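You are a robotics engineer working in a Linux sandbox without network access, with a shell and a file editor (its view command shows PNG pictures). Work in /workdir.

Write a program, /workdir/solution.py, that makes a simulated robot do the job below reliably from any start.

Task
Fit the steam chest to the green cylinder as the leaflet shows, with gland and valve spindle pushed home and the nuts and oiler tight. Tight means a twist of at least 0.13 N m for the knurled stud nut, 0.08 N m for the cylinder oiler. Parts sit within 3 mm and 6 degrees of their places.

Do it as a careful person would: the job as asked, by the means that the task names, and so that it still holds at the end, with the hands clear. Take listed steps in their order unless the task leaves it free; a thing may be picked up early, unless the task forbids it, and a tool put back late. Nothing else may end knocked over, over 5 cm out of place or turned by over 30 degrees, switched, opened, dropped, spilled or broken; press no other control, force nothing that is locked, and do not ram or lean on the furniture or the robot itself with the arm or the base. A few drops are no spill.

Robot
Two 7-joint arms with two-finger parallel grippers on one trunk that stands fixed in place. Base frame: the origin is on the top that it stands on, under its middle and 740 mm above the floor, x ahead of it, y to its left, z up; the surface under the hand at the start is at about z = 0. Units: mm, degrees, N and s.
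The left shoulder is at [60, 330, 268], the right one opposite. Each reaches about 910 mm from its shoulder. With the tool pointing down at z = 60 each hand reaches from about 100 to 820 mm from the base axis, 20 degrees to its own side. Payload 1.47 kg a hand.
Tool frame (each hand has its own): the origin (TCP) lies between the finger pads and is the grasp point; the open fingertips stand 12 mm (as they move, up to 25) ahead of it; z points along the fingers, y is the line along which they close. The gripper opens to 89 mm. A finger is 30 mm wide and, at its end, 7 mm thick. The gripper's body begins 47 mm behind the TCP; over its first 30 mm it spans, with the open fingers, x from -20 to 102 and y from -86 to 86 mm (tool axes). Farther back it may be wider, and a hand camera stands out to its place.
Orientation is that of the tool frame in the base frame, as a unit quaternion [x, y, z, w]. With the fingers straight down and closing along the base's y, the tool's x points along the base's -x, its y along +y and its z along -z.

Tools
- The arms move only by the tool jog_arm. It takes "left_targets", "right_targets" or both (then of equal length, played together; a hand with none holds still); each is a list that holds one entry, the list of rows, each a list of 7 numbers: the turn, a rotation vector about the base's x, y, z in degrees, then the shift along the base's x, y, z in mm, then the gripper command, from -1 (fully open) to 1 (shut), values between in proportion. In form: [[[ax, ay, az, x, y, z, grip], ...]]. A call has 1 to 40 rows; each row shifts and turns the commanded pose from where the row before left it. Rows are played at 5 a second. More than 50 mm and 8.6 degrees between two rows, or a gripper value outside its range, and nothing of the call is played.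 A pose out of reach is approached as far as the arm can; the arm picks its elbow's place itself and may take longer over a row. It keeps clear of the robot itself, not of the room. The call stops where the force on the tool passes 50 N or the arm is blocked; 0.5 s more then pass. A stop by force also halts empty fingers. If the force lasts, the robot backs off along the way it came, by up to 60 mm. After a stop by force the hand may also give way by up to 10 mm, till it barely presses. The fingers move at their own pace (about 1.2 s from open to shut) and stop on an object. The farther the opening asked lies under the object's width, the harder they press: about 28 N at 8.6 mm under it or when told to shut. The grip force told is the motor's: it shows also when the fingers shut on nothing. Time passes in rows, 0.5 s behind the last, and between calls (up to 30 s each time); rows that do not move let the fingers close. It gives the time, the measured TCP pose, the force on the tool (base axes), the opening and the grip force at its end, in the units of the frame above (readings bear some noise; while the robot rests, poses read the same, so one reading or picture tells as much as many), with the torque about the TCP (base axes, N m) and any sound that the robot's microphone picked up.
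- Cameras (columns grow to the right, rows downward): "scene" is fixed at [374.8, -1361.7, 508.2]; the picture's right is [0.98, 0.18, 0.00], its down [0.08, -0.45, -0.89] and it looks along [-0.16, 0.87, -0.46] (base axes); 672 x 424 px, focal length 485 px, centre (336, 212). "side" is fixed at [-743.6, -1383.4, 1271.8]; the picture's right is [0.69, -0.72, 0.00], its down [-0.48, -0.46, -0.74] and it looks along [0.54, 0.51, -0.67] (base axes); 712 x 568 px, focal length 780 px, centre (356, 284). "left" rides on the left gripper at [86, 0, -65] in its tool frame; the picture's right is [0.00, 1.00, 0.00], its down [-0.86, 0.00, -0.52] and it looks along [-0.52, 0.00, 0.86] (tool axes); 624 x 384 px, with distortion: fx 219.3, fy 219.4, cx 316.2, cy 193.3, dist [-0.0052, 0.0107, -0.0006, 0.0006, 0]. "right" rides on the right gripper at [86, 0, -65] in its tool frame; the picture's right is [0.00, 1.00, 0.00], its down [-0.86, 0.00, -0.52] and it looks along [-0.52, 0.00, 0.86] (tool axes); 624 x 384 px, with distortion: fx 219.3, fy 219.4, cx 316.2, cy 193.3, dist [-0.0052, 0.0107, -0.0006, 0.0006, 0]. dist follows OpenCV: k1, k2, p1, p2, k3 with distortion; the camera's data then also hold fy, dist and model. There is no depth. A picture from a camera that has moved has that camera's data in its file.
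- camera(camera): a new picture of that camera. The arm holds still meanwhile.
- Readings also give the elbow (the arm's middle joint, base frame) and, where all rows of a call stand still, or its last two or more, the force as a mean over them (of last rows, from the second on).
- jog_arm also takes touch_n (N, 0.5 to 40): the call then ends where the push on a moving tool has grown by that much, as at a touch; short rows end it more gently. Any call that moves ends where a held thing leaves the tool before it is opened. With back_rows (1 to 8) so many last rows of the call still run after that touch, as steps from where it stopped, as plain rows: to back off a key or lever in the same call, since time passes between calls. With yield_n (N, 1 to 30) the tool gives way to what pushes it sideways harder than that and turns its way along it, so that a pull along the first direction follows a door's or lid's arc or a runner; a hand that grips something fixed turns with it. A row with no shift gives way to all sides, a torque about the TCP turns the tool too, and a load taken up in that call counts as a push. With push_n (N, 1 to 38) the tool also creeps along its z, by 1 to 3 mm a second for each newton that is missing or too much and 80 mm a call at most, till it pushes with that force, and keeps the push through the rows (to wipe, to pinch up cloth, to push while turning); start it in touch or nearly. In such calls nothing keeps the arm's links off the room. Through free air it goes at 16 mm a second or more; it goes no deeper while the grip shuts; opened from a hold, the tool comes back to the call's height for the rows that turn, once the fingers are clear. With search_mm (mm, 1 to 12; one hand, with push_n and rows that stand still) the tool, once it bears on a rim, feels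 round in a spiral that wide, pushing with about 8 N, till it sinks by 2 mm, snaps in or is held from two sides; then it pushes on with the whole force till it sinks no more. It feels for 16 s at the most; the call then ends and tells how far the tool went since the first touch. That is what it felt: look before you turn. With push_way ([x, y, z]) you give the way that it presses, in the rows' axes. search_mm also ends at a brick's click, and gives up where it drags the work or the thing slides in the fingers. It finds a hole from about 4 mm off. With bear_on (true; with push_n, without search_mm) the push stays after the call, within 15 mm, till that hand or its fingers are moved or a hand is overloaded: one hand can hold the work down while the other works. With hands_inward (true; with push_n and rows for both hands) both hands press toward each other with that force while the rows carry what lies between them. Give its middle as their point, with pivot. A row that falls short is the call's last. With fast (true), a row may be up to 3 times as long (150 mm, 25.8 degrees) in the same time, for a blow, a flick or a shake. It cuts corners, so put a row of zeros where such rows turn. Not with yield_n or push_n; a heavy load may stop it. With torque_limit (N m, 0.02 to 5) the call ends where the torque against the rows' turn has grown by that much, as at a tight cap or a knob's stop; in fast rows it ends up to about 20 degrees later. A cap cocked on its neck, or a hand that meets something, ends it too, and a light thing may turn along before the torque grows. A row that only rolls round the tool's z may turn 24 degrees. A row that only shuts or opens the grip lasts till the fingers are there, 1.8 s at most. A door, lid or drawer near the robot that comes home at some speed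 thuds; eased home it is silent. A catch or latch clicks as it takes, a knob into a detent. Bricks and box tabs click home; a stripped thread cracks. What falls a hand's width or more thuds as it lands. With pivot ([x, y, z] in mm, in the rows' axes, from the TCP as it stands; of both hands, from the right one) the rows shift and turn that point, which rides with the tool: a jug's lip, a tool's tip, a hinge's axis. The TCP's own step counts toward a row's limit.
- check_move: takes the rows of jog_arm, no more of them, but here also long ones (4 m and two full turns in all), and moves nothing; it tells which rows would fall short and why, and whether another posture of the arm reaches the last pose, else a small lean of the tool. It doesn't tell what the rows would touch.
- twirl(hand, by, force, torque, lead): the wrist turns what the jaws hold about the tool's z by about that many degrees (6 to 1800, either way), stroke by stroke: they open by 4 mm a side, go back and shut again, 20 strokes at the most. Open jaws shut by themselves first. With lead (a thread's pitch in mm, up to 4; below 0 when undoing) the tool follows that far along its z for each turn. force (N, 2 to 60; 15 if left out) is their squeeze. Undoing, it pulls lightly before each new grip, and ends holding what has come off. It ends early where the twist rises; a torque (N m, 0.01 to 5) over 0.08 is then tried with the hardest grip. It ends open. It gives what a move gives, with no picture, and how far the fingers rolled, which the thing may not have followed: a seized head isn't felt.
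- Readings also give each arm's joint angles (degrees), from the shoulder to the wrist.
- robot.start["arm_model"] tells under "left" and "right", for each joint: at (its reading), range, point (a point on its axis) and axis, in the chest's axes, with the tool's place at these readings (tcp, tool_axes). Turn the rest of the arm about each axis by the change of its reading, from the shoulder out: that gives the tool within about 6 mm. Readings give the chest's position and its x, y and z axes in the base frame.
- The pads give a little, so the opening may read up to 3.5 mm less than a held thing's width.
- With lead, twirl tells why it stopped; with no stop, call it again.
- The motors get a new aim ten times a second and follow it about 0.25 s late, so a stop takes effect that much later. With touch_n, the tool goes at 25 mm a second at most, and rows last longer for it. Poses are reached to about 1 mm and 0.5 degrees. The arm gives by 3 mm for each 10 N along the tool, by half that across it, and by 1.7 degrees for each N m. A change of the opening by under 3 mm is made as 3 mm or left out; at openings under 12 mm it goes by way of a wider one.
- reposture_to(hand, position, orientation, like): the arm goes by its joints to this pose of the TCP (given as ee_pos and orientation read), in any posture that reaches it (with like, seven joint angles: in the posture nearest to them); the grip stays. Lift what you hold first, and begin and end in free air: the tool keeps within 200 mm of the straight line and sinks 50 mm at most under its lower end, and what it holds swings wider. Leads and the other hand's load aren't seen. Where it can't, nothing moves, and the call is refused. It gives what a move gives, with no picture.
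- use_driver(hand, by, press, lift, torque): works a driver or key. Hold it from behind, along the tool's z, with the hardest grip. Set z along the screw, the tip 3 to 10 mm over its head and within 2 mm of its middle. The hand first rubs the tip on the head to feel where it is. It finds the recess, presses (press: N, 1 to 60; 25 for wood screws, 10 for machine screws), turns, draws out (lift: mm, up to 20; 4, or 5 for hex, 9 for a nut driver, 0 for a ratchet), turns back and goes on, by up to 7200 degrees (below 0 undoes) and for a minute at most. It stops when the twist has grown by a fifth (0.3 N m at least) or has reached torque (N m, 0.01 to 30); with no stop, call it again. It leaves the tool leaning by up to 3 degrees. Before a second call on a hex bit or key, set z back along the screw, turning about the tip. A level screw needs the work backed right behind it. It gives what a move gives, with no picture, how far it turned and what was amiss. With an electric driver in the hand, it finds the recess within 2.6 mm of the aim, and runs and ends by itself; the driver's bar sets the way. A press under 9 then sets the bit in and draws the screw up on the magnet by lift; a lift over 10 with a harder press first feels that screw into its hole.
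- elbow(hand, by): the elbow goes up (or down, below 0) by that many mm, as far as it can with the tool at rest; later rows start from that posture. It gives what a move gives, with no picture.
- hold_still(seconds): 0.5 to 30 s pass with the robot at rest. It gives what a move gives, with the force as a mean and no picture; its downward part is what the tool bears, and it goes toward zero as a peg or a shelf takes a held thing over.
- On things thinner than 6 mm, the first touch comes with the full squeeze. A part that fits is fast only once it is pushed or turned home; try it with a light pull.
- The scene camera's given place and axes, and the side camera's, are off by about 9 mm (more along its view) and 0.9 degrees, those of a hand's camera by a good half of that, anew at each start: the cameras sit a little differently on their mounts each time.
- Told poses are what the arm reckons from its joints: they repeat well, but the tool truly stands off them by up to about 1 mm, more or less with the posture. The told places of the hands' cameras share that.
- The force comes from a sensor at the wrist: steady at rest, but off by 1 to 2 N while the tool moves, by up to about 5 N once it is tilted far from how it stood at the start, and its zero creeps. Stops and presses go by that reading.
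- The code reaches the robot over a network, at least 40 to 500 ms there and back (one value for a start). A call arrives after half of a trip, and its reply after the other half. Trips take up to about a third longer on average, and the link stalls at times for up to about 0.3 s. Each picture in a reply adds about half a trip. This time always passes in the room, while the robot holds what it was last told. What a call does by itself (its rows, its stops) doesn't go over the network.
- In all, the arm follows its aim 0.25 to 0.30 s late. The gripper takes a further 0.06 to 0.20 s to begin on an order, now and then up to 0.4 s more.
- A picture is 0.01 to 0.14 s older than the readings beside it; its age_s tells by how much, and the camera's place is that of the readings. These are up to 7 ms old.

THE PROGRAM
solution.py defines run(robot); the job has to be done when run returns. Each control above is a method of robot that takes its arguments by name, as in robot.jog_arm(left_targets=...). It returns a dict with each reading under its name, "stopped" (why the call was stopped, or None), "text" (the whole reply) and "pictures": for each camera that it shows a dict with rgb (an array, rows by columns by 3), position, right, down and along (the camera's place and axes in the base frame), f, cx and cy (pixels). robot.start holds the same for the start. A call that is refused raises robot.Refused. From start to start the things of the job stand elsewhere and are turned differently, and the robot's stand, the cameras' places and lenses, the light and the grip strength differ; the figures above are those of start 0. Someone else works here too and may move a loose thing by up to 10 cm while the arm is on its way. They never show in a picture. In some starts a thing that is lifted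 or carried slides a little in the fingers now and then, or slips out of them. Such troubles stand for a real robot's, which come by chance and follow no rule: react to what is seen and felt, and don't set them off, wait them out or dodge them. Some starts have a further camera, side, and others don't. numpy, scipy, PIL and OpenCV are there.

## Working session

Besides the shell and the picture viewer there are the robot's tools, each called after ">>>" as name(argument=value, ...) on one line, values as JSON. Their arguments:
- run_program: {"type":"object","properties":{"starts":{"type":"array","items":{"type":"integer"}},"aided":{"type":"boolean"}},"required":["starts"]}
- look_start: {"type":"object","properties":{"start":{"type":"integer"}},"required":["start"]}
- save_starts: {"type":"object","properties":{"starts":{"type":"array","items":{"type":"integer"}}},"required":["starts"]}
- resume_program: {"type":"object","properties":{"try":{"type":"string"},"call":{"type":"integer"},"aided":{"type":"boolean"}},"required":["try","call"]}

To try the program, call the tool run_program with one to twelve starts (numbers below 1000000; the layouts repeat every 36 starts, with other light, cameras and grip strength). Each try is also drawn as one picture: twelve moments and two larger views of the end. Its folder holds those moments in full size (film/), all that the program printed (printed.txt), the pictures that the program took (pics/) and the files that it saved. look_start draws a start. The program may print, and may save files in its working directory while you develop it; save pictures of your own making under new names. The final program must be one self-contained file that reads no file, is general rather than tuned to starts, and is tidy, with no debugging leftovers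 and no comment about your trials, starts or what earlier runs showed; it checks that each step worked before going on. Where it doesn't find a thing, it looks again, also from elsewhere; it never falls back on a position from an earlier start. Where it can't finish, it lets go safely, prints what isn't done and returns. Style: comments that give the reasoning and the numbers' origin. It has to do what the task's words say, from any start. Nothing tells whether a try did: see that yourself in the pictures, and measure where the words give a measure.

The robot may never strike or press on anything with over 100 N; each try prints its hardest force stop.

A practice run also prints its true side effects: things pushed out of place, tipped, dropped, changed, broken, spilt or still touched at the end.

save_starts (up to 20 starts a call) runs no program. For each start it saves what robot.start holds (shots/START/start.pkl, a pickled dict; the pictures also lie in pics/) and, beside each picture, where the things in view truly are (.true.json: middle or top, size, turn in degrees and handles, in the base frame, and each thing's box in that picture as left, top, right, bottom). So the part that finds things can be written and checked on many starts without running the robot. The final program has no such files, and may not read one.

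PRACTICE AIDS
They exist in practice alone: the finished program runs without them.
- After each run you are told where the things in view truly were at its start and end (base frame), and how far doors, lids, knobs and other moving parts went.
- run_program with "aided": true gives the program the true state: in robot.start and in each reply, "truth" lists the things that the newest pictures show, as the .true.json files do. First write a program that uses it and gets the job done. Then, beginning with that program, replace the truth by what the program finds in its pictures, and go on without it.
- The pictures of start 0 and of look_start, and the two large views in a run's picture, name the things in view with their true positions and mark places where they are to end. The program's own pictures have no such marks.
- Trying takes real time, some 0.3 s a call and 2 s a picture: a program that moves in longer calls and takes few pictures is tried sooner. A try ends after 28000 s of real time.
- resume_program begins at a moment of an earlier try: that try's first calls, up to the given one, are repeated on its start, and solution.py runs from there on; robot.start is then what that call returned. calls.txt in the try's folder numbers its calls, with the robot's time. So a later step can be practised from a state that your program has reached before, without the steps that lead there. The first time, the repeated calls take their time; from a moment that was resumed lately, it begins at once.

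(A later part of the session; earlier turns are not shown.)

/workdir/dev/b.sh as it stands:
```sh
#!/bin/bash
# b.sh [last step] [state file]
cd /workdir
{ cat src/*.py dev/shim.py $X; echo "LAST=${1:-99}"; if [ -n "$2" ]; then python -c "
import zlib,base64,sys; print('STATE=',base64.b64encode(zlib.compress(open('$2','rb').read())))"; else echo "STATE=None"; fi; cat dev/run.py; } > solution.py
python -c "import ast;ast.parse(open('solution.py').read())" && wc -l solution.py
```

>>> resume_program(try="062_start1122", call=295, aided=true)

```text
start 1122: the program ran to its end; ended at 831 s after 49 calls; force stops 0; side effects: none; picture: runs/067_start1122/film.png
truly, at the start (base frame, mm): copper gasket middle [260.0, 311.0, 21.0], turned -66.0 degrees; steam chest middle [131.0, 162.0, 13.0], turned -1.0 degrees; slide valve middle [350.0, 158.0, 11.0], turned 67.0 degrees; brass gland middle [295.0, -309.0, 10.0], turned -133.0 degrees; valve spindle middle [285.0, -164.0, 25.0], turned -113.0 degrees; copper gasket middle [347.0, 350.0, 21.0], turned -66.0 degrees; chest cover middle [415.0, 61.0, 13.0], turned 86.0 degrees; cylinder oiler middle [184.0, -403.0, 12.0], turned -109.0 degrees; knurled stud nut middle [367.0, -121.0, 6.0], turned -16.0 degrees; knurled stud nut middle [197.0, -22.0, 6.0], turned 7.0 degrees; knurled stud nut middle [156.0, -119.0, 6.0], turned -116.0 degrees; knurled stud nut middle [203.0, -189.0, 6.0], turned 21.0 degrees; gasket rack middle [304.0, 330.0, 10.0], turned -66.0 degrees; green cylinder middle [296.0, -4.0, 65.0], turned -90.0 degrees; leaflet middle [601.0, -12.0, 133.0], turned -90.0 degrees; spindle rest middle [283.0, -166.0, 14.0], turned -113.0 degrees
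truly, at the end (base frame, mm): copper gasket middle [297.0, 15.0, 79.0], turned 91.0 degrees; steam chest middle [296.0, 14.0, 93.0], turned -90.0 degrees; brass gland middle [296.0, -36.0, 92.0], turned -93.0 degrees; valve spindle middle [296.0, -9.0, 93.0], turned -91.0 degrees; copper gasket middle [297.0, 14.0, 107.0], turned 90.0 degrees; chest cover middle [296.0, 15.0, 121.0], turned 90.0 degrees; cylinder oiler middle [184.0, -403.0, 12.0], turned -109.0 degrees; knurled stud nut middle [367.0, -121.0, 6.0], turned -16.0 degrees; knurled stud nut middle [318.0, -26.0, 122.0], turned -93.0 degrees; knurled stud nut middle [156.0, -119.0, 6.0], turned -116.0 degrees; knurled stud nut middle [203.0, -189.0, 6.0], turned 21.0 degrees; green cylinder middle [296.0, -5.0, 65.0], turned -90.0 degrees; spindle rest middle [285.0, -167.0, 14.0], turned -115.0 degrees; steel spoke middle [256.0, 681.0, 22.0], turned 1.0 degrees; steel spoke middle [256.0, 642.0, 22.0], turned 0.0 degrees; leaflet middle [601.0, -12.0, 133.0], turned -90.0 degrees
830 s; real 117 cpu 5
```

```bash
cd /workdir && rm -rf /tmp/src_068 && cp -r src /tmp/src_068 && dev/b.sh
```

```text
2719 solution.py
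```

>>> run_program(starts=[1164,1167,1152,1172,1173,1175,1176,1178,1179,1180,1181,1184], aided=true)

```text
start 1164: the program ran to its end; ended at 1666 s after 479 calls; force stops 0; side effects: none; picture: runs/068_start1164/film.png
truly, at the start (base frame, mm): copper gasket middle [167.0, -13.0, 21.0], turned -73.0 degrees; steam chest middle [159.0, -191.0, 13.0], turned 46.0 degrees; slide valve middle [272.0, -472.0, 11.0], turned 48.0 degrees; brass gland middle [364.0, -385.0, 10.0], turned 177.0 degrees; valve spindle middle [175.0, -590.0, 25.0], turned -85.0 degrees; copper gasket middle [259.0, 15.0, 21.0], turned -73.0 degrees; chest cover middle [357.0, -164.0, 13.0], turned -156.0 degrees; cylinder oiler middle [84.0, -550.0, 12.0], turned 3.0 degrees; knurled stud nut middle [265.0, -585.0, 6.0], turned 106.0 degrees; knurled stud nut middle [264.0, -675.0, 6.0], turned -173.0 degrees; knurled stud nut middle [407.0, -489.0, 6.0], turned -71.0 degrees; knurled stud nut middle [344.0, -497.0, 6.0], turned 165.0 degrees; gasket rack middle [213.0, 1.0, 10.0], turned -73.0 degrees; domed hub cap middle [331.0, 155.0, 12.0], turned -90.0 degrees; spindle rest middle [175.0, -593.0, 14.0], turned -85.0 degrees; steel spoke middle [206.0, 175.0, 22.0], turned 1.0 degrees
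truly, at the end (base frame, mm): copper gasket middle [246.0, -334.0, 79.0], turned -91.0 degrees; steam chest middle [246.0, -333.0, 93.0], turned -90.0 degrees; slide valve middle [246.0, -334.0, 89.0], turned 90.0 degrees; brass gland middle [247.0, -383.0, 92.0], turned -90.0 degrees; valve spindle middle [247.0, -356.0, 92.0], turned -90.0 degrees; copper gasket middle [245.0, -333.0, 107.0], turned 90.0 degrees; chest cover middle [246.0, -333.0, 121.0], turned 90.0 degrees; cylinder oiler middle [246.0, -333.0, 145.0], turned -19.0 degrees; knurled stud nut middle [224.0, -374.0, 122.0], turned 24.0 degrees; knurled stud nut middle [267.0, -294.0, 122.0], turned -98.0 degrees; knurled stud nut middle [224.0, -294.0, 122.0], turned -161.0 degrees; knurled stud nut middle [267.0, -374.0, 122.0], turned -44.0 degrees; spindle rest middle [175.0, -593.0, 14.0], turned -85.0 degrees; green cylinder middle [246.0, -353.0, 65.0], turned -90.0 degrees
The steam chest is fitted.
1666 s; real 2552 cpu 86

start 1167: the program ran to its end; ended at 2722 s after 694 calls; force stops 0; side effects: none; picture: runs/068_start1167/film.png
truly, at the start (base frame, mm): copper gasket middle [171.0, -20.0, 21.0], turned -91.0 degrees; steam chest middle [77.0, -161.0, 13.0], turned -129.0 degrees; slide valve middle [205.0, -179.0, 11.0], turned -144.0 degrees; brass gland middle [331.0, -453.0, 10.0], turned -71.0 degrees; valve spindle middle [64.0, -511.0, 25.0], turned -120.0 degrees; copper gasket middle [267.0, -21.0, 21.0], turned -91.0 degrees; chest cover middle [390.0, -130.0, 13.0], turned 102.0 degrees; cylinder oiler middle [331.0, -400.0, 12.0], turned -82.0 degrees; knurled stud nut middle [336.0, -353.0, 6.0], turned -2.0 degrees; knurled stud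 nut middle [215.0, -547.0, 6.0], turned 21.0 degrees; knurled stud nut middle [212.0, -613.0, 6.0], turned -62.0 degrees; knurled stud nut middle [163.0, -456.0, 6.0], turned 139.0 degrees; gasket rack middle [219.0, -21.0, 10.0], turned -91.0 degrees; domed hub cap middle [331.0, 155.0, 12.0], turned -90.0 degrees; spindle rest middle [62.0, -513.0, 14.0], turned -120.0 degrees; idler gear middle [81.0, -990.0, 19.0], turned -73.0 degrees
truly, at the end (base frame, mm): copper gasket middle [245.0, -334.0, 107.0], turned 90.0 degrees; steam chest middle [245.0, -334.0, 93.0], turned -90.0 degrees; slide valve middle [245.0, -335.0, 89.0], turned 90.0 degrees; brass gland middle [244.0, -384.0, 92.0], turned -90.0 degrees; valve spindle middle [244.0, -357.0, 92.0], turned -91.0 degrees; copper gasket middle [244.0, -335.0, 79.0], turned -90.0 degrees; chest cover middle [245.0, -334.0, 121.0], turned 90.0 degrees; cylinder oiler middle [245.0, -334.0, 145.0], turned -54.0 degrees; knurled stud nut middle [266.0, -375.0, 122.0], turned 2.0 degrees; knurled stud nut middle [223.0, -375.0, 122.0], turned -11.0 degrees; knurled stud nut middle [267.0, -295.0, 122.0], turned -50.0 degrees; knurled stud nut middle [224.0, -295.0, 122.0], turned -151.0 degrees; spindle rest middle [62.0, -513.0, 14.0], turned -120.0 degrees; idler gear middle [81.0, -990.0, 19.0], turned -73.0 degrees
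Setback with the cover: the cover slipped out of the fingers.
Setback with nut 1: the nut slipped out of the fingers.
solution.py:2215: UserWarning: Gimbal lock detected. Setting third angle to zero since it is not possible to uniquely determine all angles.
  self.look_for(part)
The steam chest is fitted.
2722 s; real 4022 cpu 238

start 1152: the program ran to its end; ended at 1595 s after 517 calls; force stops 0; side effects: none; picture: runs/068_start1152/film.png
truly, at the start (base frame, mm): copper gasket middle [180.0, -193.0, 21.0], turned -80.0 degrees; steam chest middle [91.0, -546.0, 13.0], turned -114.0 degrees; slide valve middle [175.0, -475.0, 11.0], turned 32.0 degrees; brass gland middle [203.0, -331.0, 10.0], turned 115.0 degrees; valve spindle middle [117.0, -686.0, 25.0], turned -117.0 degrees; copper gasket middle [274.0, -177.0, 21.0], turned -80.0 degrees; chest cover middle [373.0, -343.0, 13.0], turned 100.0 degrees; cylinder oiler middle [68.0, -787.0, 12.0], turned 15.0 degrees; knurled stud nut middle [373.0, -879.0, 6.0], turned -91.0 degrees; knurled stud nut middle [186.0, -572.0, 6.0], turned -175.0 degrees; knurled stud nut middle [354.0, -837.0, 6.0], turned 57.0 degrees; knurled stud nut middle [269.0, -718.0, 6.0], turned -98.0 degrees; domed hub cap middle [381.0, 5.0, 12.0], turned -90.0 degrees; flanged axle bush middle [356.0, 80.0, 26.0], turned -90.0 degrees; knurled hub nut middle [441.0, 65.0, 6.0], turned -90.0 degrees; peg board middle [356.0, 80.0, 10.0], turned -90.0 degrees
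truly, at the end (base frame, mm): copper gasket middle [297.0, -485.0, 107.0], turned -90.0 degrees; steam chest middle [298.0, -484.0, 93.0], turned -90.0 degrees; slide valve middle [297.0, -484.0, 89.0], turned -90.0 degrees; brass gland middle [298.0, -533.0, 92.0], turned -90.0 degrees; valve spindle middle [298.0, -506.0, 92.0], turned -90.0 degrees; copper gasket middle [297.0, -485.0, 79.0], turned 90.0 degrees; chest cover middle [297.0, -484.0, 121.0], turned -90.0 degrees; cylinder oiler middle [297.0, -484.0, 145.0], turned 94.0 degrees; knurled stud nut middle [319.0, -444.0, 122.0], turned 62.0 degrees; knurled stud nut middle [318.0, -524.0, 122.0], turned 148.0 degrees; knurled stud nut middle [275.0, -524.0, 122.0], turned -55.0 degrees; knurled stud nut middle [276.0, -444.0, 122.0], turned -163.0 degrees; spindle rest middle [116.0, -688.0, 14.0], turned -116.0 degrees; green cylinder middle [297.0, -503.0, 65.0], turned -90.0 degrees
The steam chest is fitted.
1595 s; real 2429 cpu 96

start 1172: the program ran to its end; ended at 1837 s after 511 calls; force stops 0; side effects: none; picture: runs/068_start1172/film.png
truly, at the start (base frame, mm): copper gasket middle [363.0, 335.0, 21.0], turned -99.0 degrees; steam chest middle [155.0, 133.0, 13.0], turned -66.0 degrees; slide valve middle [98.0, 30.0, 11.0], turned -113.0 degrees; brass gland middle [333.0, -365.0, 10.0], turned -154.0 degrees; valve spindle middle [290.0, -262.0, 25.0], turned -123.0 degrees; copper gasket middle [458.0, 320.0, 21.0], turned -99.0 degrees; chest cover middle [404.0, 176.0, 13.0], turned -51.0 degrees; cylinder oiler middle [384.0, -57.0, 12.0], turned 120.0 degrees; knurled stud nut middle [364.0, -142.0, 6.0], turned 172.0 degrees; knurled stud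 nut middle [184.0, -27.0, 6.0], turned 40.0 degrees; knurled stud nut middle [438.0, -174.0, 6.0], turned 119.0 degrees; knurled stud nut middle [119.0, -108.0, 6.0], turned 49.0 degrees; green cylinder middle [296.0, -4.0, 65.0], turned -90.0 degrees; spindle rest middle [288.0, -264.0, 14.0], turned -123.0 degrees; leaflet middle [598.0, 20.0, 133.0], turned -88.0 degrees; gasket rack middle [410.0, 328.0, 10.0], turned -99.0 degrees
truly, at the end (base frame, mm): copper gasket middle [296.0, 15.0, 79.0], turned 90.0 degrees; steam chest middle [296.0, 15.0, 93.0], turned -90.0 degrees; slide valve middle [296.0, 16.0, 89.0], turned 90.0 degrees; brass gland middle [296.0, -34.0, 92.0], turned -90.0 degrees; valve spindle middle [295.0, -7.0, 92.0], turned -90.0 degrees; copper gasket middle [296.0, 15.0, 107.0], turned 90.0 degrees; chest cover middle [296.0, 15.0, 121.0], turned -90.0 degrees; cylinder oiler middle [296.0, 15.0, 145.0], turned 95.0 degrees; knurled stud nut middle [274.0, 55.0, 122.0], turned 177.0 degrees; knurled stud nut middle [317.0, -25.0, 122.0], turned 143.0 degrees; knurled stud nut middle [317.0, 55.0, 122.0], turned 18.0 degrees; knurled stud nut middle [274.0, -25.0, 122.0], turned 9.0 degrees; steel spoke middle [256.0, 681.0, 22.0], turned 1.0 degrees; idler gear middle [131.0, -640.0, 19.0], turned -73.0 degrees; steel spoke middle [256.0, 642.0, 22.0], turned 0.0 degrees; steel spoke middle [256.0, 603.0, 22.0], turned -1.0 degrees
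The steam chest is fitted.
1837 s; real 2750 cpu 177

start 1173: the program ran to its end; ended at 2022 s after 586 calls; force stops 0; side effects: none; picture: runs/068_start1173/film.png
truly, at the start (base frame, mm): copper gasket middle [294.0, 180.0, 21.0], turned -107.0 degrees; steam chest middle [117.0, 49.0, 13.0], turned -7.0 degrees; slide valve middle [429.0, 45.0, 11.0], turned 97.0 degrees; brass gland middle [113.0, -96.0, 10.0], turned 82.0 degrees; valve spindle middle [214.0, -399.0, 25.0], turned -65.0 degrees; copper gasket middle [385.0, 151.0, 21.0], turned -107.0 degrees; chest cover middle [380.0, -47.0, 13.0], turned -37.0 degrees; cylinder oiler middle [37.0, -144.0, 12.0], turned -153.0 degrees; knurled stud nut middle [237.0, -282.0, 6.0], turned 131.0 degrees; knurled stud nut middle [384.0, -145.0, 6.0], turned -138.0 degrees; knurled stud nut middle [160.0, -66.0, 6.0], turned 166.0 degrees; knurled stud nut middle [104.0, -189.0, 6.0], turned -105.0 degrees; gasket rack middle [339.0, 166.0, 10.0], turned -107.0 degrees; green cylinder middle [246.0, -154.0, 65.0], turned -90.0 degrees; leaflet middle [554.0, -208.0, 133.0], turned -89.0 degrees; domed hub cap middle [331.0, 355.0, 12.0], turned -90.0 degrees
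truly, at the end (base frame, mm): copper gasket middle [246.0, -134.0, 107.0], turned 90.0 degrees; steam chest middle [246.0, -134.0, 93.0], turned -90.0 degrees; slide valve middle [247.0, -134.0, 89.0], turned -90.0 degrees; brass gland middle [247.0, -183.0, 92.0], turned -90.0 degrees; valve spindle middle [247.0, -156.0, 92.0], turned -90.0 degrees; copper gasket middle [247.0, -134.0, 79.0], turned -90.0 degrees; chest cover middle [246.0, -135.0, 121.0], turned -90.0 degrees; cylinder oiler middle [246.0, -135.0, 145.0], turned 177.0 degrees; knurled stud nut middle [224.0, -95.0, 122.0], turned 9.0 degrees; knurled stud nut middle [224.0, -175.0, 122.0], turned -173.0 degrees; knurled stud nut middle [267.0, -175.0, 122.0], turned 83.0 degrees; knurled stud nut middle [267.0, -95.0, 122.0], turned 138.0 degrees; idler gear middle [81.0, -790.0, 19.0], turned -73.0 degrees; steel spoke middle [206.0, 531.0, 22.0], turned 1.0 degrees; steel spoke middle [206.0, 492.0, 22.0], turned 0.0 degrees; steel spoke middle [206.0, 453.0, 22.0], turned -1.0 degrees
Setback with the slide valve: the valve slipped out of the fingers.
Setback with the slide valve: the valve is not in its place.
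Setback with the second gasket: the gasket is not in its place.
The steam chest is fitted.
2022 s; real 2894 cpu 117

start 1175: the program ran to its end; ended at 690 s after 352 calls; force stops 0; side effects: none; picture: runs/068_start1175/film.png
truly, at the start (base frame, mm): copper gasket middle [306.0, 271.0, 21.0], turned -94.0 degrees; steam chest middle [194.0, 149.0, 13.0], turned -157.0 degrees; slide valve middle [137.0, 410.0, 11.0], turned 36.0 degrees; brass gland middle [198.0, 61.0, 10.0], turned -43.0 degrees; valve spindle middle [356.0, -166.0, 25.0], turned -98.0 degrees; copper gasket middle [402.0, 264.0, 21.0], turned -94.0 degrees; chest cover middle [361.0, 143.0, 13.0], turned 97.0 degrees; cylinder oiler middle [385.0, 18.0, 12.0], turned -107.0 degrees; knurled stud nut middle [100.0, -105.0, 6.0], turned -109.0 degrees; knurled stud nut middle [299.0, -274.0, 6.0], turned 83.0 degrees; knurled stud nut middle [505.0, -263.0, 6.0], turned 26.0 degrees; knurled stud nut middle [107.0, -252.0, 6.0], turned 48.0 degrees; leaflet middle [559.0, 117.0, 133.0], turned -91.0 degrees; gasket rack middle [354.0, 267.0, 10.0], turned -94.0 degrees; spindle rest middle [355.0, -169.0, 14.0], turned -98.0 degrees; green cylinder middle [296.0, -4.0, 65.0], turned -90.0 degrees
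truly, at the end (base frame, mm): copper gasket middle [295.0, 16.0, 79.0], turned 90.0 degrees; steam chest middle [296.0, 14.0, 93.0], turned -90.0 degrees; slide valve middle [296.0, 15.0, 89.0], turned 90.0 degrees; brass gland middle [220.0, 41.0, 13.0], turned -17.0 degrees; valve spindle middle [356.0, -166.0, 25.0], turned -98.0 degrees; copper gasket middle [402.0, 264.0, 21.0], turned -94.0 degrees; chest cover middle [361.0, 143.0, 13.0], turned 97.0 degrees; cylinder oiler middle [385.0, 18.0, 12.0], turned -107.0 degrees; knurled stud nut middle [100.0, -105.0, 6.0], turned -109.0 degrees; knurled stud nut middle [299.0, -274.0, 6.0], turned 83.0 degrees; knurled stud nut middle [505.0, -263.0, 6.0], turned 26.0 degrees; knurled stud nut middle [107.0, -252.0, 6.0], turned 48.0 degrees; idler gear middle [131.0, -640.0, 19.0], turned -73.0 degrees; steel spoke middle [256.0, 681.0, 22.0], turned 1.0 degrees; steel spoke middle [256.0, 642.0, 22.0], turned 0.0 degrees; steel spoke middle [256.0, 603.0, 22.0], turned -1.0 degrees
Setback with the slide valve: the valve slipped out of the fingers.
Setback with the slide valve: the valve is not in its place.
Setback with the slide valve: the valve is not in its place.
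Setback with the gland: the gland slipped out of the fingers.
solution.py:2208: UserWarning: Gimbal lock detected. Setting third angle to zero since it is not possible to uniquely determine all angles.
  self.look_for(part)
Setback with the gland: the fingers did not get hold of the gland.
Setback with the gland: the fingers did not get hold of the gland.
Setback with the gland: the fingers did not get hold of the gland.
Setback with the gland: the fingers did not get hold of the gland.
Not fitted: the gland, the valve spindle, the second gasket, the cover, nut 1, nut 2, nut 3, nut 4, the oiler.
690 s; real 808 cpu 161

start 1176: the program ran to its end; ended at 1836 s after 534 calls; force stops 0; side effects: none; picture: runs/068_start1176/film.png
truly, at the start (base frame, mm): copper gasket middle [257.0, -138.0, 21.0], turned -88.0 degrees; steam chest middle [277.0, -263.0, 13.0], turned -46.0 degrees; slide valve middle [333.0, -44.0, 11.0], turned 90.0 degrees; brass gland middle [211.0, -604.0, 10.0], turned -92.0 degrees; valve spindle middle [302.0, -621.0, 25.0], turned -53.0 degrees; copper gasket middle [353.0, -134.0, 21.0], turned -88.0 degrees; chest cover middle [419.0, -337.0, 13.0], turned -54.0 degrees; cylinder oiler middle [362.0, -890.0, 12.0], turned 141.0 degrees; knurled stud nut middle [437.0, -422.0, 6.0], turned 50.0 degrees; knurled stud nut middle [157.0, -677.0, 6.0], turned -35.0 degrees; knurled stud nut middle [138.0, -610.0, 6.0], turned 162.0 degrees; knurled stud nut middle [164.0, -430.0, 6.0], turned 129.0 degrees; domed hub cap middle [381.0, 55.0, 12.0], turned -90.0 degrees; flanged axle bush middle [356.0, 130.0, 26.0], turned -90.0 degrees; gasket rack middle [305.0, -136.0, 10.0], turned -88.0 degrees; steel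 spoke middle [256.0, 75.0, 22.0], turned 1.0 degrees
truly, at the end (base frame, mm): copper gasket middle [295.0, -434.0, 79.0], turned 90.0 degrees; steam chest middle [296.0, -434.0, 93.0], turned -90.0 degrees; slide valve middle [295.0, -434.0, 89.0], turned -90.0 degrees; brass gland middle [296.0, -483.0, 92.0], turned -90.0 degrees; valve spindle middle [296.0, -456.0, 92.0], turned -90.0 degrees; copper gasket middle [295.0, -434.0, 107.0], turned 90.0 degrees; chest cover middle [295.0, -434.0, 121.0], turned 90.0 degrees; cylinder oiler middle [295.0, -434.0, 145.0], turned -92.0 degrees; knurled stud nut middle [274.0, -394.0, 122.0], turned 80.0 degrees; knurled stud nut middle [317.0, -394.0, 122.0], turned -122.0 degrees; knurled stud nut middle [274.0, -474.0, 122.0], turned -6.0 degrees; knurled stud nut middle [317.0, -474.0, 122.0], turned 67.0 degrees; spindle rest middle [303.0, -624.0, 14.0], turned -53.0 degrees; green cylinder middle [296.0, -453.0, 65.0], turned -90.0 degrees
The steam chest is fitted.
1836 s; real 2747 cpu 100

start 1178: the program ran to its end; ended at 2240 s after 753 calls; force stops 0; side effects: none; picture: runs/068_start1178/film.png
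truly, at the start (base frame, mm): copper gasket middle [250.0, 312.0, 21.0], turned -125.0 degrees; steam chest middle [131.0, 464.0, 13.0], turned -93.0 degrees; slide valve middle [361.0, -93.0, 11.0], turned 133.0 degrees; brass gland middle [491.0, -192.0, 10.0], turned 92.0 degrees; valve spindle middle [271.0, -156.0, 25.0], turned -83.0 degrees; copper gasket middle [329.0, 258.0, 21.0], turned -125.0 degrees; chest cover middle [426.0, 99.0, 13.0], turned -126.0 degrees; cylinder oiler middle [334.0, -179.0, 12.0], turned -169.0 degrees; knurled stud nut middle [454.0, 0.0, 6.0], turned -26.0 degrees; knurled stud nut middle [216.0, 119.0, 6.0], turned 28.0 degrees; knurled stud nut middle [204.0, -150.0, 6.0], turned -136.0 degrees; knurled stud nut middle [215.0, 43.0, 6.0], turned -15.0 degrees; green cylinder middle [296.0, 96.0, 65.0], turned -90.0 degrees; leaflet middle [607.0, 79.0, 133.0], turned -89.0 degrees; spindle rest middle [271.0, -159.0, 14.0], turned -83.0 degrees; gasket rack middle [290.0, 285.0, 10.0], turned -125.0 degrees
truly, at the end (base frame, mm): copper gasket middle [296.0, 114.0, 107.0], turned -90.0 degrees; steam chest middle [296.0, 116.0, 93.0], turned -90.0 degrees; slide valve middle [296.0, 117.0, 89.0], turned -90.0 degrees; brass gland middle [297.0, 66.0, 92.0], turned -90.0 degrees; valve spindle middle [297.0, 93.0, 92.0], turned -90.0 degrees; copper gasket middle [295.0, 116.0, 79.0], turned 90.0 degrees; chest cover middle [296.0, 116.0, 121.0], turned -90.0 degrees; cylinder oiler middle [296.0, 116.0, 145.0], turned 95.0 degrees; knurled stud nut middle [274.0, 75.0, 122.0], turned -135.0 degrees; knurled stud nut middle [317.0, 75.0, 122.0], turned 13.0 degrees; knurled stud nut middle [317.0, 155.0, 122.0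], turned -143.0 degrees; knurled stud nut middle [274.0, 155.0, 122.0], turned -120.0 degrees; steel spoke middle [256.0, 703.0, 22.0], turned -1.0 degrees; steel spoke middle [256.0, 664.0, 22.0], turned 0.0 degrees; steel spoke middle [256.0, 742.0, 22.0], turned 0.0 degrees; steel spoke middle [256.0, 625.0, 22.0], turned 1.0 degrees
Setback with the cover: the cover slipped out of the fingers.
Setback with the cover: the cover catches on its way in.
The steam chest is fitted.
2240 s; real 3151 cpu 231

start 1179: the program ran to its end; ended at 2660 s after 860 calls; force stops 0; side effects: none; picture: runs/068_start1179/film.png
truly, at the start (base frame, mm): copper gasket middle [216.0, 122.0, 21.0], turned -85.0 degrees; steam chest middle [176.0, -27.0, 13.0], turned 44.0 degrees; slide valve middle [373.0, -61.0, 11.0], turned 21.0 degrees; brass gland middle [116.0, -211.0, 10.0], turned 21.0 degrees; valve spindle middle [148.0, -447.0, 25.0], turned -101.0 degrees; copper gasket middle [312.0, 130.0, 21.0], turned -85.0 degrees; chest cover middle [486.0, 142.0, 13.0], turned 21.0 degrees; cylinder oiler middle [300.0, -376.0, 12.0], turned 85.0 degrees; knurled stud nut middle [231.0, -335.0, 6.0], turned -53.0 degrees; knurled stud nut middle [205.0, -238.0, 6.0], turned -129.0 degrees; knurled stud nut middle [167.0, -161.0, 6.0], turned 10.0 degrees; knurled stud nut middle [488.0, -491.0, 6.0], turned -56.0 degrees; leaflet middle [608.0, -176.0, 133.0], turned -90.0 degrees; green cylinder middle [296.0, -204.0, 65.0], turned -90.0 degrees; gasket rack middle [264.0, 126.0, 10.0], turned -85.0 degrees; spindle rest middle [146.0, -450.0, 14.0], turned -101.0 degrees
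truly, at the end (base frame, mm): copper gasket middle [295.0, -184.0, 107.0], turned 90.0 degrees; steam chest middle [295.0, -184.0, 93.0], turned -90.0 degrees; slide valve middle [295.0, -184.0, 89.0], turned 90.0 degrees; brass gland middle [295.0, -233.0, 92.0], turned -90.0 degrees; valve spindle middle [295.0, -206.0, 92.0], turned -90.0 degrees; copper gasket middle [295.0, -185.0, 79.0], turned 90.0 degrees; chest cover middle [296.0, -185.0, 121.0], turned -90.0 degrees; cylinder oiler middle [296.0, -185.0, 145.0], turned 21.0 degrees; knurled stud nut middle [274.0, -225.0, 122.0], turned -43.0 degrees; knurled stud nut middle [317.0, -225.0, 122.0], turned -126.0 degrees; knurled stud nut middle [274.0, -145.0, 122.0], turned -37.0 degrees; knurled stud nut middle [317.0, -145.0, 122.0], turned -29.0 degrees; idler gear middle [131.0, -840.0, 19.0], turned -73.0 degrees; double gear middle [6.0, -835.0, 19.0], turned -56.0 degrees; steel spoke middle [256.0, 481.0, 22.0], turned 1.0 degrees; spindle rest middle [146.0, -450.0, 14.0], turned -101.0 degrees
Setback with the slide valve: the valve slipped out of the fingers.
solution.py:2208: UserWarning: Gimbal lock detected. Setting third angle to zero since it is not possible to uniquely determine all angles.
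  self.look_for(part)
Setback with nut 1: the nut slipped out of the fingers.
solution.py:2215: UserWarning: Gimbal lock detected. Setting third angle to zero since it is not possible to uniquely determine all angles.
  self.look_for(part)
Setback with nut 4: the nut slipped out of the fingers.
Setback with nut 4: the nut slipped out of the fingers.
Setback with nut 4: the nut slipped out of the fingers.
The steam chest is fitted.
2660 s; real 3804 cpu 430

start 1180: the program ran to its end; ended at 2171 s after 654 calls; force stops 0; side effects: none; picture: runs/068_start1180/film.png
truly, at the start (base frame, mm): copper gasket middle [111.0, 190.0, 21.0], turned -82.0 degrees; steam chest middle [140.0, 15.0, 13.0], turned 132.0 degrees; slide valve middle [411.0, -39.0, 11.0], turned 122.0 degrees; brass gland middle [68.0, -146.0, 10.0], turned 98.0 degrees; valve spindle middle [227.0, -372.0, 25.0], turned -90.0 degrees; copper gasket middle [206.0, 203.0, 21.0], turned -82.0 degrees; chest cover middle [520.0, 177.0, 13.0], turned -10.0 degrees; cylinder oiler middle [281.0, -387.0, 12.0], turned 178.0 degrees; knurled stud nut middle [286.0, -233.0, 6.0], turned 113.0 degrees; knurled stud nut middle [229.0, -246.0, 6.0], turned 66.0 degrees; knurled stud nut middle [152.0, -218.0, 6.0], turned 158.0 degrees; knurled stud nut middle [172.0, -151.0, 6.0], turned 130.0 degrees; green cylinder middle [296.0, -104.0, 65.0], turned -90.0 degrees; leaflet middle [567.0, -129.0, 133.0], turned -87.0 degrees; spindle rest middle [226.0, -375.0, 14.0], turned -90.0 degrees; gasket rack middle [159.0, 197.0, 10.0], turned -82.0 degrees
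truly, at the end (base frame, mm): copper gasket middle [296.0, -85.0, 107.0], turned -90.0 degrees; steam chest middle [297.0, -84.0, 93.0], turned -90.0 degrees; slide valve middle [297.0, -85.0, 89.0], turned 90.0 degrees; brass gland middle [298.0, -133.0, 92.0], turned -90.0 degrees; valve spindle middle [298.0, -106.0, 92.0], turned -90.0 degrees; copper gasket middle [296.0, -85.0, 79.0], turned 90.0 degrees; chest cover middle [297.0, -84.0, 121.0], turned 89.0 degrees; cylinder oiler middle [297.0, -84.0, 145.0], turned 83.0 degrees; knurled stud nut middle [318.0, -125.0, 122.0], turned 12.0 degrees; knurled stud nut middle [275.0, -124.0, 122.0], turned -28.0 degrees; knurled stud nut middle [318.0, -45.0, 122.0], turned 52.0 degrees; knurled stud nut middle [275.0, -44.0, 122.0], turned -110.0 degrees; idler gear middle [131.0, -740.0, 19.0], turned -73.0 degrees; steel spoke middle [256.0, 581.0, 22.0], turned 1.0 degrees; steel spoke middle [256.0, 542.0, 22.0], turned 0.0 degrees; double gear middle [6.0, -735.0, 19.0], turned -56.0 degrees
Setback with the cover: the cover slipped out of the fingers.
The steam chest is fitted.
2171 s; real 3253 cpu 145

start 1181: the program ran to its end; ended at 1856 s after 591 calls; force stops 1, the hardest at 50 N; side effects: none; picture: runs/068_start1181/film.png
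truly, at the start (base frame, mm): copper gasket middle [207.0, 301.0, 21.0], turned -64.0 degrees; steam chest middle [157.0, 161.0, 13.0], turned 134.0 degrees; slide valve middle [415.0, -85.0, 11.0], turned -3.0 degrees; brass gland middle [145.0, 48.0, 10.0], turned -127.0 degrees; valve spindle middle [310.0, -196.0, 25.0], turned -109.0 degrees; copper gasket middle [293.0, 343.0, 21.0], turned -64.0 degrees; chest cover middle [311.0, 133.0, 13.0], turned -177.0 degrees; cylinder oiler middle [236.0, -139.0, 12.0], turned -62.0 degrees; knurled stud nut middle [517.0, -256.0, 6.0], turned -98.0 degrees; knurled stud nut middle [422.0, -164.0, 6.0], turned 32.0 degrees; knurled stud nut middle [329.0, -310.0, 6.0], turned -62.0 degrees; knurled stud nut middle [37.0, -190.0, 6.0], turned -147.0 degrees; green cylinder middle [296.0, -4.0, 65.0], turned -90.0 degrees; leaflet middle [607.0, 16.0, 133.0], turned -89.0 degrees; spindle rest middle [308.0, -198.0, 14.0], turned -109.0 degrees; gasket rack middle [250.0, 322.0, 10.0], turned -64.0 degrees
truly, at the end (base frame, mm): copper gasket middle [296.0, 14.0, 79.0], turned 91.0 degrees; steam chest middle [297.0, 14.0, 93.0], turned -89.0 degrees; slide valve middle [296.0, 15.0, 89.0], turned -90.0 degrees; brass gland middle [298.0, -35.0, 92.0], turned -90.0 degrees; valve spindle middle [297.0, -8.0, 92.0], turned -90.0 degrees; copper gasket middle [295.0, 15.0, 107.0], turned 90.0 degrees; chest cover middle [296.0, 14.0, 121.0], turned 91.0 degrees; cylinder oiler middle [296.0, 14.0, 145.0], turned 143.0 degrees; knurled stud nut middle [317.0, 54.0, 122.0], turned -117.0 degrees; knurled stud nut middle [318.0, -26.0, 122.0], turned 84.0 degrees; knurled stud nut middle [274.0, 54.0, 122.0],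 turned 133.0 degrees; knurled stud nut middle [275.0, -26.0, 122.0], turned 101.0 degrees; idler gear middle [131.0, -640.0, 19.0], turned -73.0 degrees; double gear middle [6.0, -635.0, 19.0], turned -56.0 degrees; flanged axle bush middle [356.0, 580.0, 26.0], turned -90.0 degrees; peg board middle [356.0, 580.0, 10.0], turned -90.0 degrees
Setback with the first gasket: the hand met something.
Setback with the cover: the cover is jammed.
The steam chest is fitted.
1856 s; real 2614 cpu 140

start 1184: the program ran to its end; ended at 471 s after 239 calls; force stops 0; side effects: none; picture: runs/068_start1184/film.png
truly, at the start (base frame, mm): copper gasket middle [202.0, 330.0, 21.0], turned -75.0 degrees; steam chest middle [122.0, -19.0, 13.0], turned 93.0 degrees; slide valve middle [145.0, 198.0, 11.0], turned 44.0 degrees; brass gland middle [85.0, 101.0, 10.0], turned 98.0 degrees; valve spindle middle [111.0, -181.0, 25.0], turned -85.0 degrees; copper gasket middle [295.0, 354.0, 21.0], turned -75.0 degrees; chest cover middle [307.0, 203.0, 13.0], turned 11.0 degrees; cylinder oiler middle [331.0, -236.0, 12.0], turned -79.0 degrees; knurled stud nut middle [384.0, -113.0, 6.0], turned -129.0 degrees; knurled stud nut middle [402.0, -264.0, 6.0], turned 162.0 degrees; knurled stud nut middle [370.0, -25.0, 6.0], turned -180.0 degrees; knurled stud nut middle [506.0, -231.0, 6.0], turned -167.0 degrees; leaflet middle [561.0, 67.0, 133.0], turned -98.0 degrees; gasket rack middle [249.0, 342.0, 10.0], turned -75.0 degrees; green cylinder middle [296.0, -4.0, 65.0], turned -90.0 degrees; domed hub cap middle [381.0, 505.0, 12.0], turned -90.0 degrees
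truly, at the end (base frame, mm): copper gasket middle [297.0, 14.0, 79.0], turned 90.0 degrees; steam chest middle [122.0, -19.0, 13.0], turned 93.0 degrees; slide valve middle [298.0, 14.0, 89.0], turned -90.0 degrees; brass gland middle [85.0, 101.0, 10.0], turned 98.0 degrees; valve spindle middle [111.0, -181.0, 25.0], turned -85.0 degrees; copper gasket middle [295.0, 354.0, 21.0], turned -75.0 degrees; chest cover middle [307.0, 203.0, 13.0], turned 11.0 degrees; cylinder oiler middle [331.0, -236.0, 12.0], turned -79.0 degrees; knurled stud nut middle [384.0, -113.0, 6.0], turned -129.0 degrees; knurled stud nut middle [402.0, -264.0, 6.0], turned 162.0 degrees; knurled stud nut middle [370.0, -25.0, 6.0], turned -180.0 degrees; knurled stud nut middle [506.0, -231.0, 6.0], turned -167.0 degrees; steel spoke middle [256.0, 681.0, 22.0], turned 1.0 degrees; idler gear middle [131.0, -640.0, 19.0], turned -73.0 degrees; steel spoke middle [256.0, 642.0, 22.0], turned 0.0 degrees; steel spoke middle [256.0, 603.0, 22.0], turned -1.0 degrees
Setback with the slide valve: the valve is not in its place.
Setback with the slide valve: the valve is not in its place.
Setback with the slide valve: the valve is not in its place.
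Setback with the slide valve: the valve is not in its place.
Setback with the slide valve: the valve is not in its place.
Not fitted: the slide valve, the chest, the gland, the valve spindle, the second gasket, the cover, nut 1, nut 2, nut 3, nut 4, the oiler.
471 s; real 597 cpu 55
```

```bash
cd /workdir; grep "=====\|SETBACK\|# " runs/068_start1184/log.txt | cut -c1-170
```

```text
===== 1 the first gasket cpu 0 real 0
   # grasp gasket (array([0., 1., 0.]), 14)  [227.73 328.87  38.76 -75.53 -20.     0.  ] 11.328765253814566
   # assembly [297.1   13.43  -0.02 -90.1   -0.     0.02] 0.81 305
   # slide gasket 51.4 [-0.1  -0.1   0.    0.01 -0.02  0.  ]
   # slide gasket 33.7 [-0.6   0.1   1.3   0.04 -0.06  0.04]
   # slide gasket 8.8 [ 0.   -0.1  -0.1   0.01  0.01  0.  ]
   # assembly [296.95  13.52  -0.17 -90.14  -0.01  -0.01] 0.76 307
   # seated gasket [0.33 0.04 0.14] 0.3161528279939037 1.0 0.96
===== 2 the slide valve cpu 35 real 296
   # grasp valve (array([1., 0., 0.]), 30)  [151.84 190.55  30.65 133.48  36.     0.  ] 0.0
   # assembly [297.27  13.66  -0.07 -90.12  -0.09   0.02] 0.76 360
   # assembly [296.91  13.62   0.07 -90.04  -0.09   0.01] 0.79 239
   # slide valve 2.9 [-0.7   1.1  -0.2  -0.06 -0.05 -0.07]
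   # slide valve 2.8 [-0.2   0.1   2.   -0.06 -0.09 -0.02]
   # slide valve 2.8 [-0.3  -0.1   2.1  -0.06 -0.08 -0.03]
   # assembly [297.24  13.65  -0.07 -90.01  -0.07   0.01] 0.75 307
   # seated valve [0.17 3.19 0.11] 0.5543690995176841 0.52 0.88
   # assembly [297.15  13.54  -0.08 -89.96  -0.07   0.03] 0.8 316
   # seated valve [0.39 2.72 0.13] 0.04735270245853742 0.55 0.82
   # SETBACK the valve is not in its place
===== 2 the slide valve cpu 39 real 388
   # assembly [297.37  13.59  -0.03 -89.77  -0.02   0.04] 0.81 318
   # assembly [297.45  13.9    0.17 -90.02   0.04   0.02] 0.78 322
   # grasp valve (array([0., 1., 0.]), 28)  [299.5   13.47 107.82  89.79   0.    -0.08] 0.0
   # assembly [297.13  13.71  -0.13 -90.05   0.01   0.01] 0.84 363
   # assembly [296.94  13.5    0.12 -90.03  -0.     0.01] 0.7 186
   # slide valve -1.0 [-0.2   0.1   0.8   0.   -0.02  0.01]
   # assembly [296.87  13.69   0.05 -90.09  -0.    -0.05] 0.79 317
   # seated valve [ 2.95 -0.12  0.16] 0.21829445748185267 0.86 0.83
   # assembly [297.04  13.73   0.06 -89.94  -0.05   0.02] 0.84 295
   # seated valve [ 2.83 -0.45  0.06] 0.18186499274884355 0.96 0.75
   # SETBACK the valve is not in its place
===== 2 the slide valve cpu 44 real 437
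   # assembly [297.33  13.81  -0.01 -89.82  -0.03   0.03] 0.86 298
   # assembly [297.11  13.97  -0.04 -90.03   0.04  -0.04] 0.75 325
   # grasp valve (array([0., 1., 0.]), 28)  [297.01  10.76 107.9   90.06   0.    -0.12] 0.0
   # assembly [297.35  13.51   0.08 -89.97  -0.01   0.08] 0.77 341
   # assembly [297.18  13.58   0.13 -90.04  -0.02   0.08] 0.7 183
   # slide valve 5.2 [ 0.1  -0.4   1.8   0.    0.    0.01]
   # slide valve 3.5 [ 0.    0.1   2.8  -0.05  0.01  0.01]
   # slide valve 3.5 [-0.1  -0.3   1.7  -0.02 -0.02  0.01]
   # slide valve 3.5 [-0.5   0.    2.6  -0.08 -0.06 -0.01]
   # assembly [297.49  13.65   0.04 -90.03  -0.01   0.05] 0.78 314
   # seated valve [-0.31  1.43  0.23] 0.8757489048091278 0.85 0.83
   # assembly [297.    13.66  -0.12 -89.94  -0.06   0.01] 0.81 307
   # seated valve [-0.45  1.23  0.04] 0.33976808429023436 0.98 0.73
   # SETBACK the valve is not in its place
===== 2 the slide valve cpu 49 real 533
   # assembly [297.17  13.76   0.17 -89.92  -0.03   0.03] 0.85 310
   # assembly [296.91  13.65   0.01 -89.98  -0.05  -0.01] 0.79 307
   # seated valve [-0.43  1.32  0.06] 0.26072397642072614 0.96 0.66
   # assembly [297.26  13.51   0.06 -90.09  -0.02   0.01] 0.81 318
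   # seated valve [-0.42  1.2   0.09] 0.16301870304713048 0.93 0.76
   # SETBACK the valve is not in its place
===== 2 the slide valve cpu 50 real 542
   # assembly [297.31  13.64  -0.08 -89.87  -0.03   0.03] 0.84 313
   # assembly [297.27  13.83   0.11 -90.03  -0.     0.01] 0.73 307
   # grasp valve (array([0., 1., 0.]), 28)  [298.56  14.19 108.92  89.4    0.    -0.13] 0.0
   # assembly [297.17  13.65   0.01 -90.07  -0.04   0.  ] 0.76 340
   # assembly [297.19  13.35   0.15 -90.12  -0.04   0.  ] 0.69 190
   # slide valve 0.2 [ 0.1  -0.2   1.8   0.    0.01  0.01]
   # assembly [297.1   13.63   0.15 -90.05  -0.02   0.02] 0.78 312
   # seated valve [0.77 1.6  0.13] 0.3348944891956666 0.89 0.83
   # assembly [296.99  13.58   0.02 -89.87  -0.05   0.02] 0.8 306
   # seated valve [0.68 1.49 0.08] 0.1452967881832362 0.98 0.73
   # SETBACK the valve is not in its place
```

```bash
cd /workdir && grep "=====\|SETBACK\|# " runs/068_start1175/log.txt | cut -c1-200 | sed -n 9,200p
```

```text
   # grasp valve (array([0., 1., 0.]), 28)  [ 141.48  413.57   32.76 -144.32   25.      0.  ] 0.0
   # SETBACK the valve slipped out of the fingers
===== 2 the slide valve cpu 36 real 274
   # make_out valve (array([204.86, 417.29,   0.  ,  34.65,   0.  ,   0.  ]), array([0.94, 0.64, 1.  ]), False)
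   # make_out valve (array([ 204.94,  417.09,    0.  , -145.32,    0.  ,    0.  ]), array([0.94, 0.64, 1.  ]), False)
   # assembly [295.22  15.45   0.2  -90.09   0.01   0.04] 0.79 370
   # grasp valve (array([0., 1., 0.]), 28)  [ 208.81  419.34   32.32 -145.79   20.      0.  ] 0.0
   # assembly [295.06  15.37   0.04 -90.14  -0.02   0.  ] 0.86 311
   # assembly [295.01  15.5   -0.04 -89.94  -0.02   0.01] 0.85 182
   # slide valve 1.2 [ 0.4   0.5   1.7  -0.04  0.02 -0.01]
   # assembly [294.98  15.37  -0.11 -90.12  -0.03  -0.03] 0.79 311
   # seated valve [ 1.99 -1.1   0.14] 0.8414948986407069 0.88 0.91
   # assembly [295.07  15.51   0.07 -90.05  -0.01   0.05] 0.78 317
   # seated valve [ 2.46 -1.54  0.04] 0.6045060255406804 0.95 0.42
   # SETBACK the valve is not in its place
===== 2 the slide valve cpu 59 real 381
   # assembly [295.31  15.22   0.37 -90.03   0.02   0.02] 0.77 310
   # assembly [294.8   14.86   0.06 -90.02   0.    -0.02] 0.8 309
   # grasp valve (array([0., 1., 0.]), 28)  [293.42  12.34 108.89  89.49   0.    -0.18] 0.0
   # assembly [294.73  15.53   0.07 -90.18   0.01  -0.03] 0.81 348
   # assembly [294.77  15.04   0.05 -90.06   0.02  -0.03] 0.77 192
   # slide valve -0.0 [-0.2  -0.5   1.7   0.07 -0.04  0.01]
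   # assembly [294.86  15.33  -0.05 -90.21  -0.01  -0.04] 0.75 311
   # seated valve [-0.69 -1.3   0.13] 0.055972196224838774 0.85 0.87
   # assembly [295.33  15.43   0.04 -90.09  -0.     0.06] 0.84 299
   # seated valve [-0.71 -1.57  0.06] 0.15108043599240126 0.95 0.47
   # SETBACK the valve is not in its place
===== 2 the slide valve cpu 63 real 422
   # assembly [295.42  15.45   0.15 -90.     0.     0.02] 0.76 298
   # assembly [294.81  15.57   0.06 -90.15   0.01  -0.05] 0.77 313
   # grasp valve (array([0., 1., 0.]), 28)  [293.53  15.98 108.87  89.54   0.    -0.19] 0.0
   # assembly [294.62  15.5   -0.14 -90.17  -0.    -0.02] 0.81 366
   # assembly [294.92  15.3    0.11 -90.12  -0.01  -0.02] 0.77 185
   # slide valve 0.1 [ 0.2  -0.1   1.6  -0.04  0.01 -0.01]
   # assembly [294.6   15.53  -0.15 -90.19   0.03  -0.04] 0.79 311
   # seated valve [ 0.21 -0.54  0.1 ] 0.785309248106259 0.85 0.87
===== 3 the chest cpu 67 real 459
   # grasp chest (array([0., 1., 0.]), 58)  [ 195.13  150.4    26.58 -156.84   10.      0.  ] 0.0
   # assembly [295.1   15.18  -0.19 -89.98  -0.02  -0.02] 0.85 220
   # slide chest 50.2 [-0.1   0.3   0.8  -0.03 -0.02  0.01]
   # slide chest 32.9 [ 1.4   0.3  -0.3   0.01  0.05 -0.04]
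   # slide chest 0.2 [ 0.3   0.    0.1  -0.01  0.05 -0.01]
   # assembly [295.35  15.46   0.03 -90.01   0.     0.01] 0.8 199
   # seated chest [ 0.88  0.25 -0.42] 0.1701114388537641 0.99 0.71
===== 4 the gland cpu 70 real 511
   # assembly [294.74  15.16   0.3  -89.98   0.01   0.05] 0.82 311
   # seated valve [ 0.14 -0.05  0.04] 0.2050545165613061 1.0 0.36
   # grasp gland (array([0., 1., 0.]), 23)  [199.19  61.06  26.9  -42.68   0.     0.  ] 0.0
   # SETBACK the gland slipped out of the fingers
===== 4 the gland cpu 78 real 543
   # assembly [296.79  15.2    0.08 -90.16  -0.04  -0.05] 0.92 240
   # make_out gland (array([220.55,  40.64,  13.4 , -48.57,  90.  ,   0.  ]), array([0.68, 0.46, 1.  ]), False)
   # assembly [296.69  15.35   0.55 -90.03  -0.     0.04] 0.79 310
   # seated valve [0.13 0.05 0.02] 0.08984023950591906 1.0 0.31
   # grasp gland (array([ 0.  , -0.87,  0.5 ]), 11.6)  [220.61  40.81  33.81 -18.88   0.     0.  ] 0.0
   # SETBACK the fingers did not get hold of the gland
===== 4 the gland cpu 97 real 595
   # assembly [297.04  15.36  -0.11 -90.13   0.06  -0.01] 0.8 261
   # make_out gland (array([220.98,  40.95,  13.4 ,  67.81,  90.  ,   0.  ]), array([0.67, 0.42, 1.  ]), False)
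   # assembly [296.2   15.34   0.75 -90.12  -0.01  -0.  ] 0.77 312
   # seated valve [0.3  0.13 0.07] 0.1368372701151631 1.0 0.3
   # grasp gland (array([0., 0., 1.]), 11.6)  [220.73  40.81  33.81 -19.03   0.     0.  ] 0.0
   # SETBACK the fingers did not get hold of the gland
===== 4 the gland cpu 122 real 667
   # assembly [296.89  15.61   0.17 -90.2    0.02  -0.06] 0.84 354
   # make_out gland (array([ 220.54,   41.96,   13.4 , -167.22,   90.  ,    0.  ]), array([0.65, 0.6 , 1.  ]), False)
   # assembly [295.95  15.2    0.79 -90.96  -0.01  -0.04] 0.81 311
   # seated valve [0.05 0.31 0.05] 0.27239166612120913 1.0 0.31
   # grasp gland (array([0.  , 0.87, 0.5 ]), 11.6)  [221.11  41.78  33.81 -18.77   0.     0.  ] 0.0
   # SETBACK the fingers did not get hold of the gland
===== 4 the gland cpu 142 real 742
   # assembly [296.39  14.91   0.44 -90.74   0.02   0.02] 0.88 88
   # make_out gland (array([221.19,  42.19,  13.4 , -41.91,  90.  ,   0.  ]), array([0.66, 0.45, 1.  ]), False)
   # assembly [295.81  15.07   0.92 -90.89  -0.    -0.04] 0.81 312
   # seated valve [0.05 0.41 0.05] 1.4707150981342556 1.0 0.29
   # grasp gland (array([ 0.  , -0.5 ,  0.87]), 11.6)  [218.43  41.84  33.58   8.76  10.    -0.  ] 0.0
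   # SETBACK the fingers did not get hold of the gland
```

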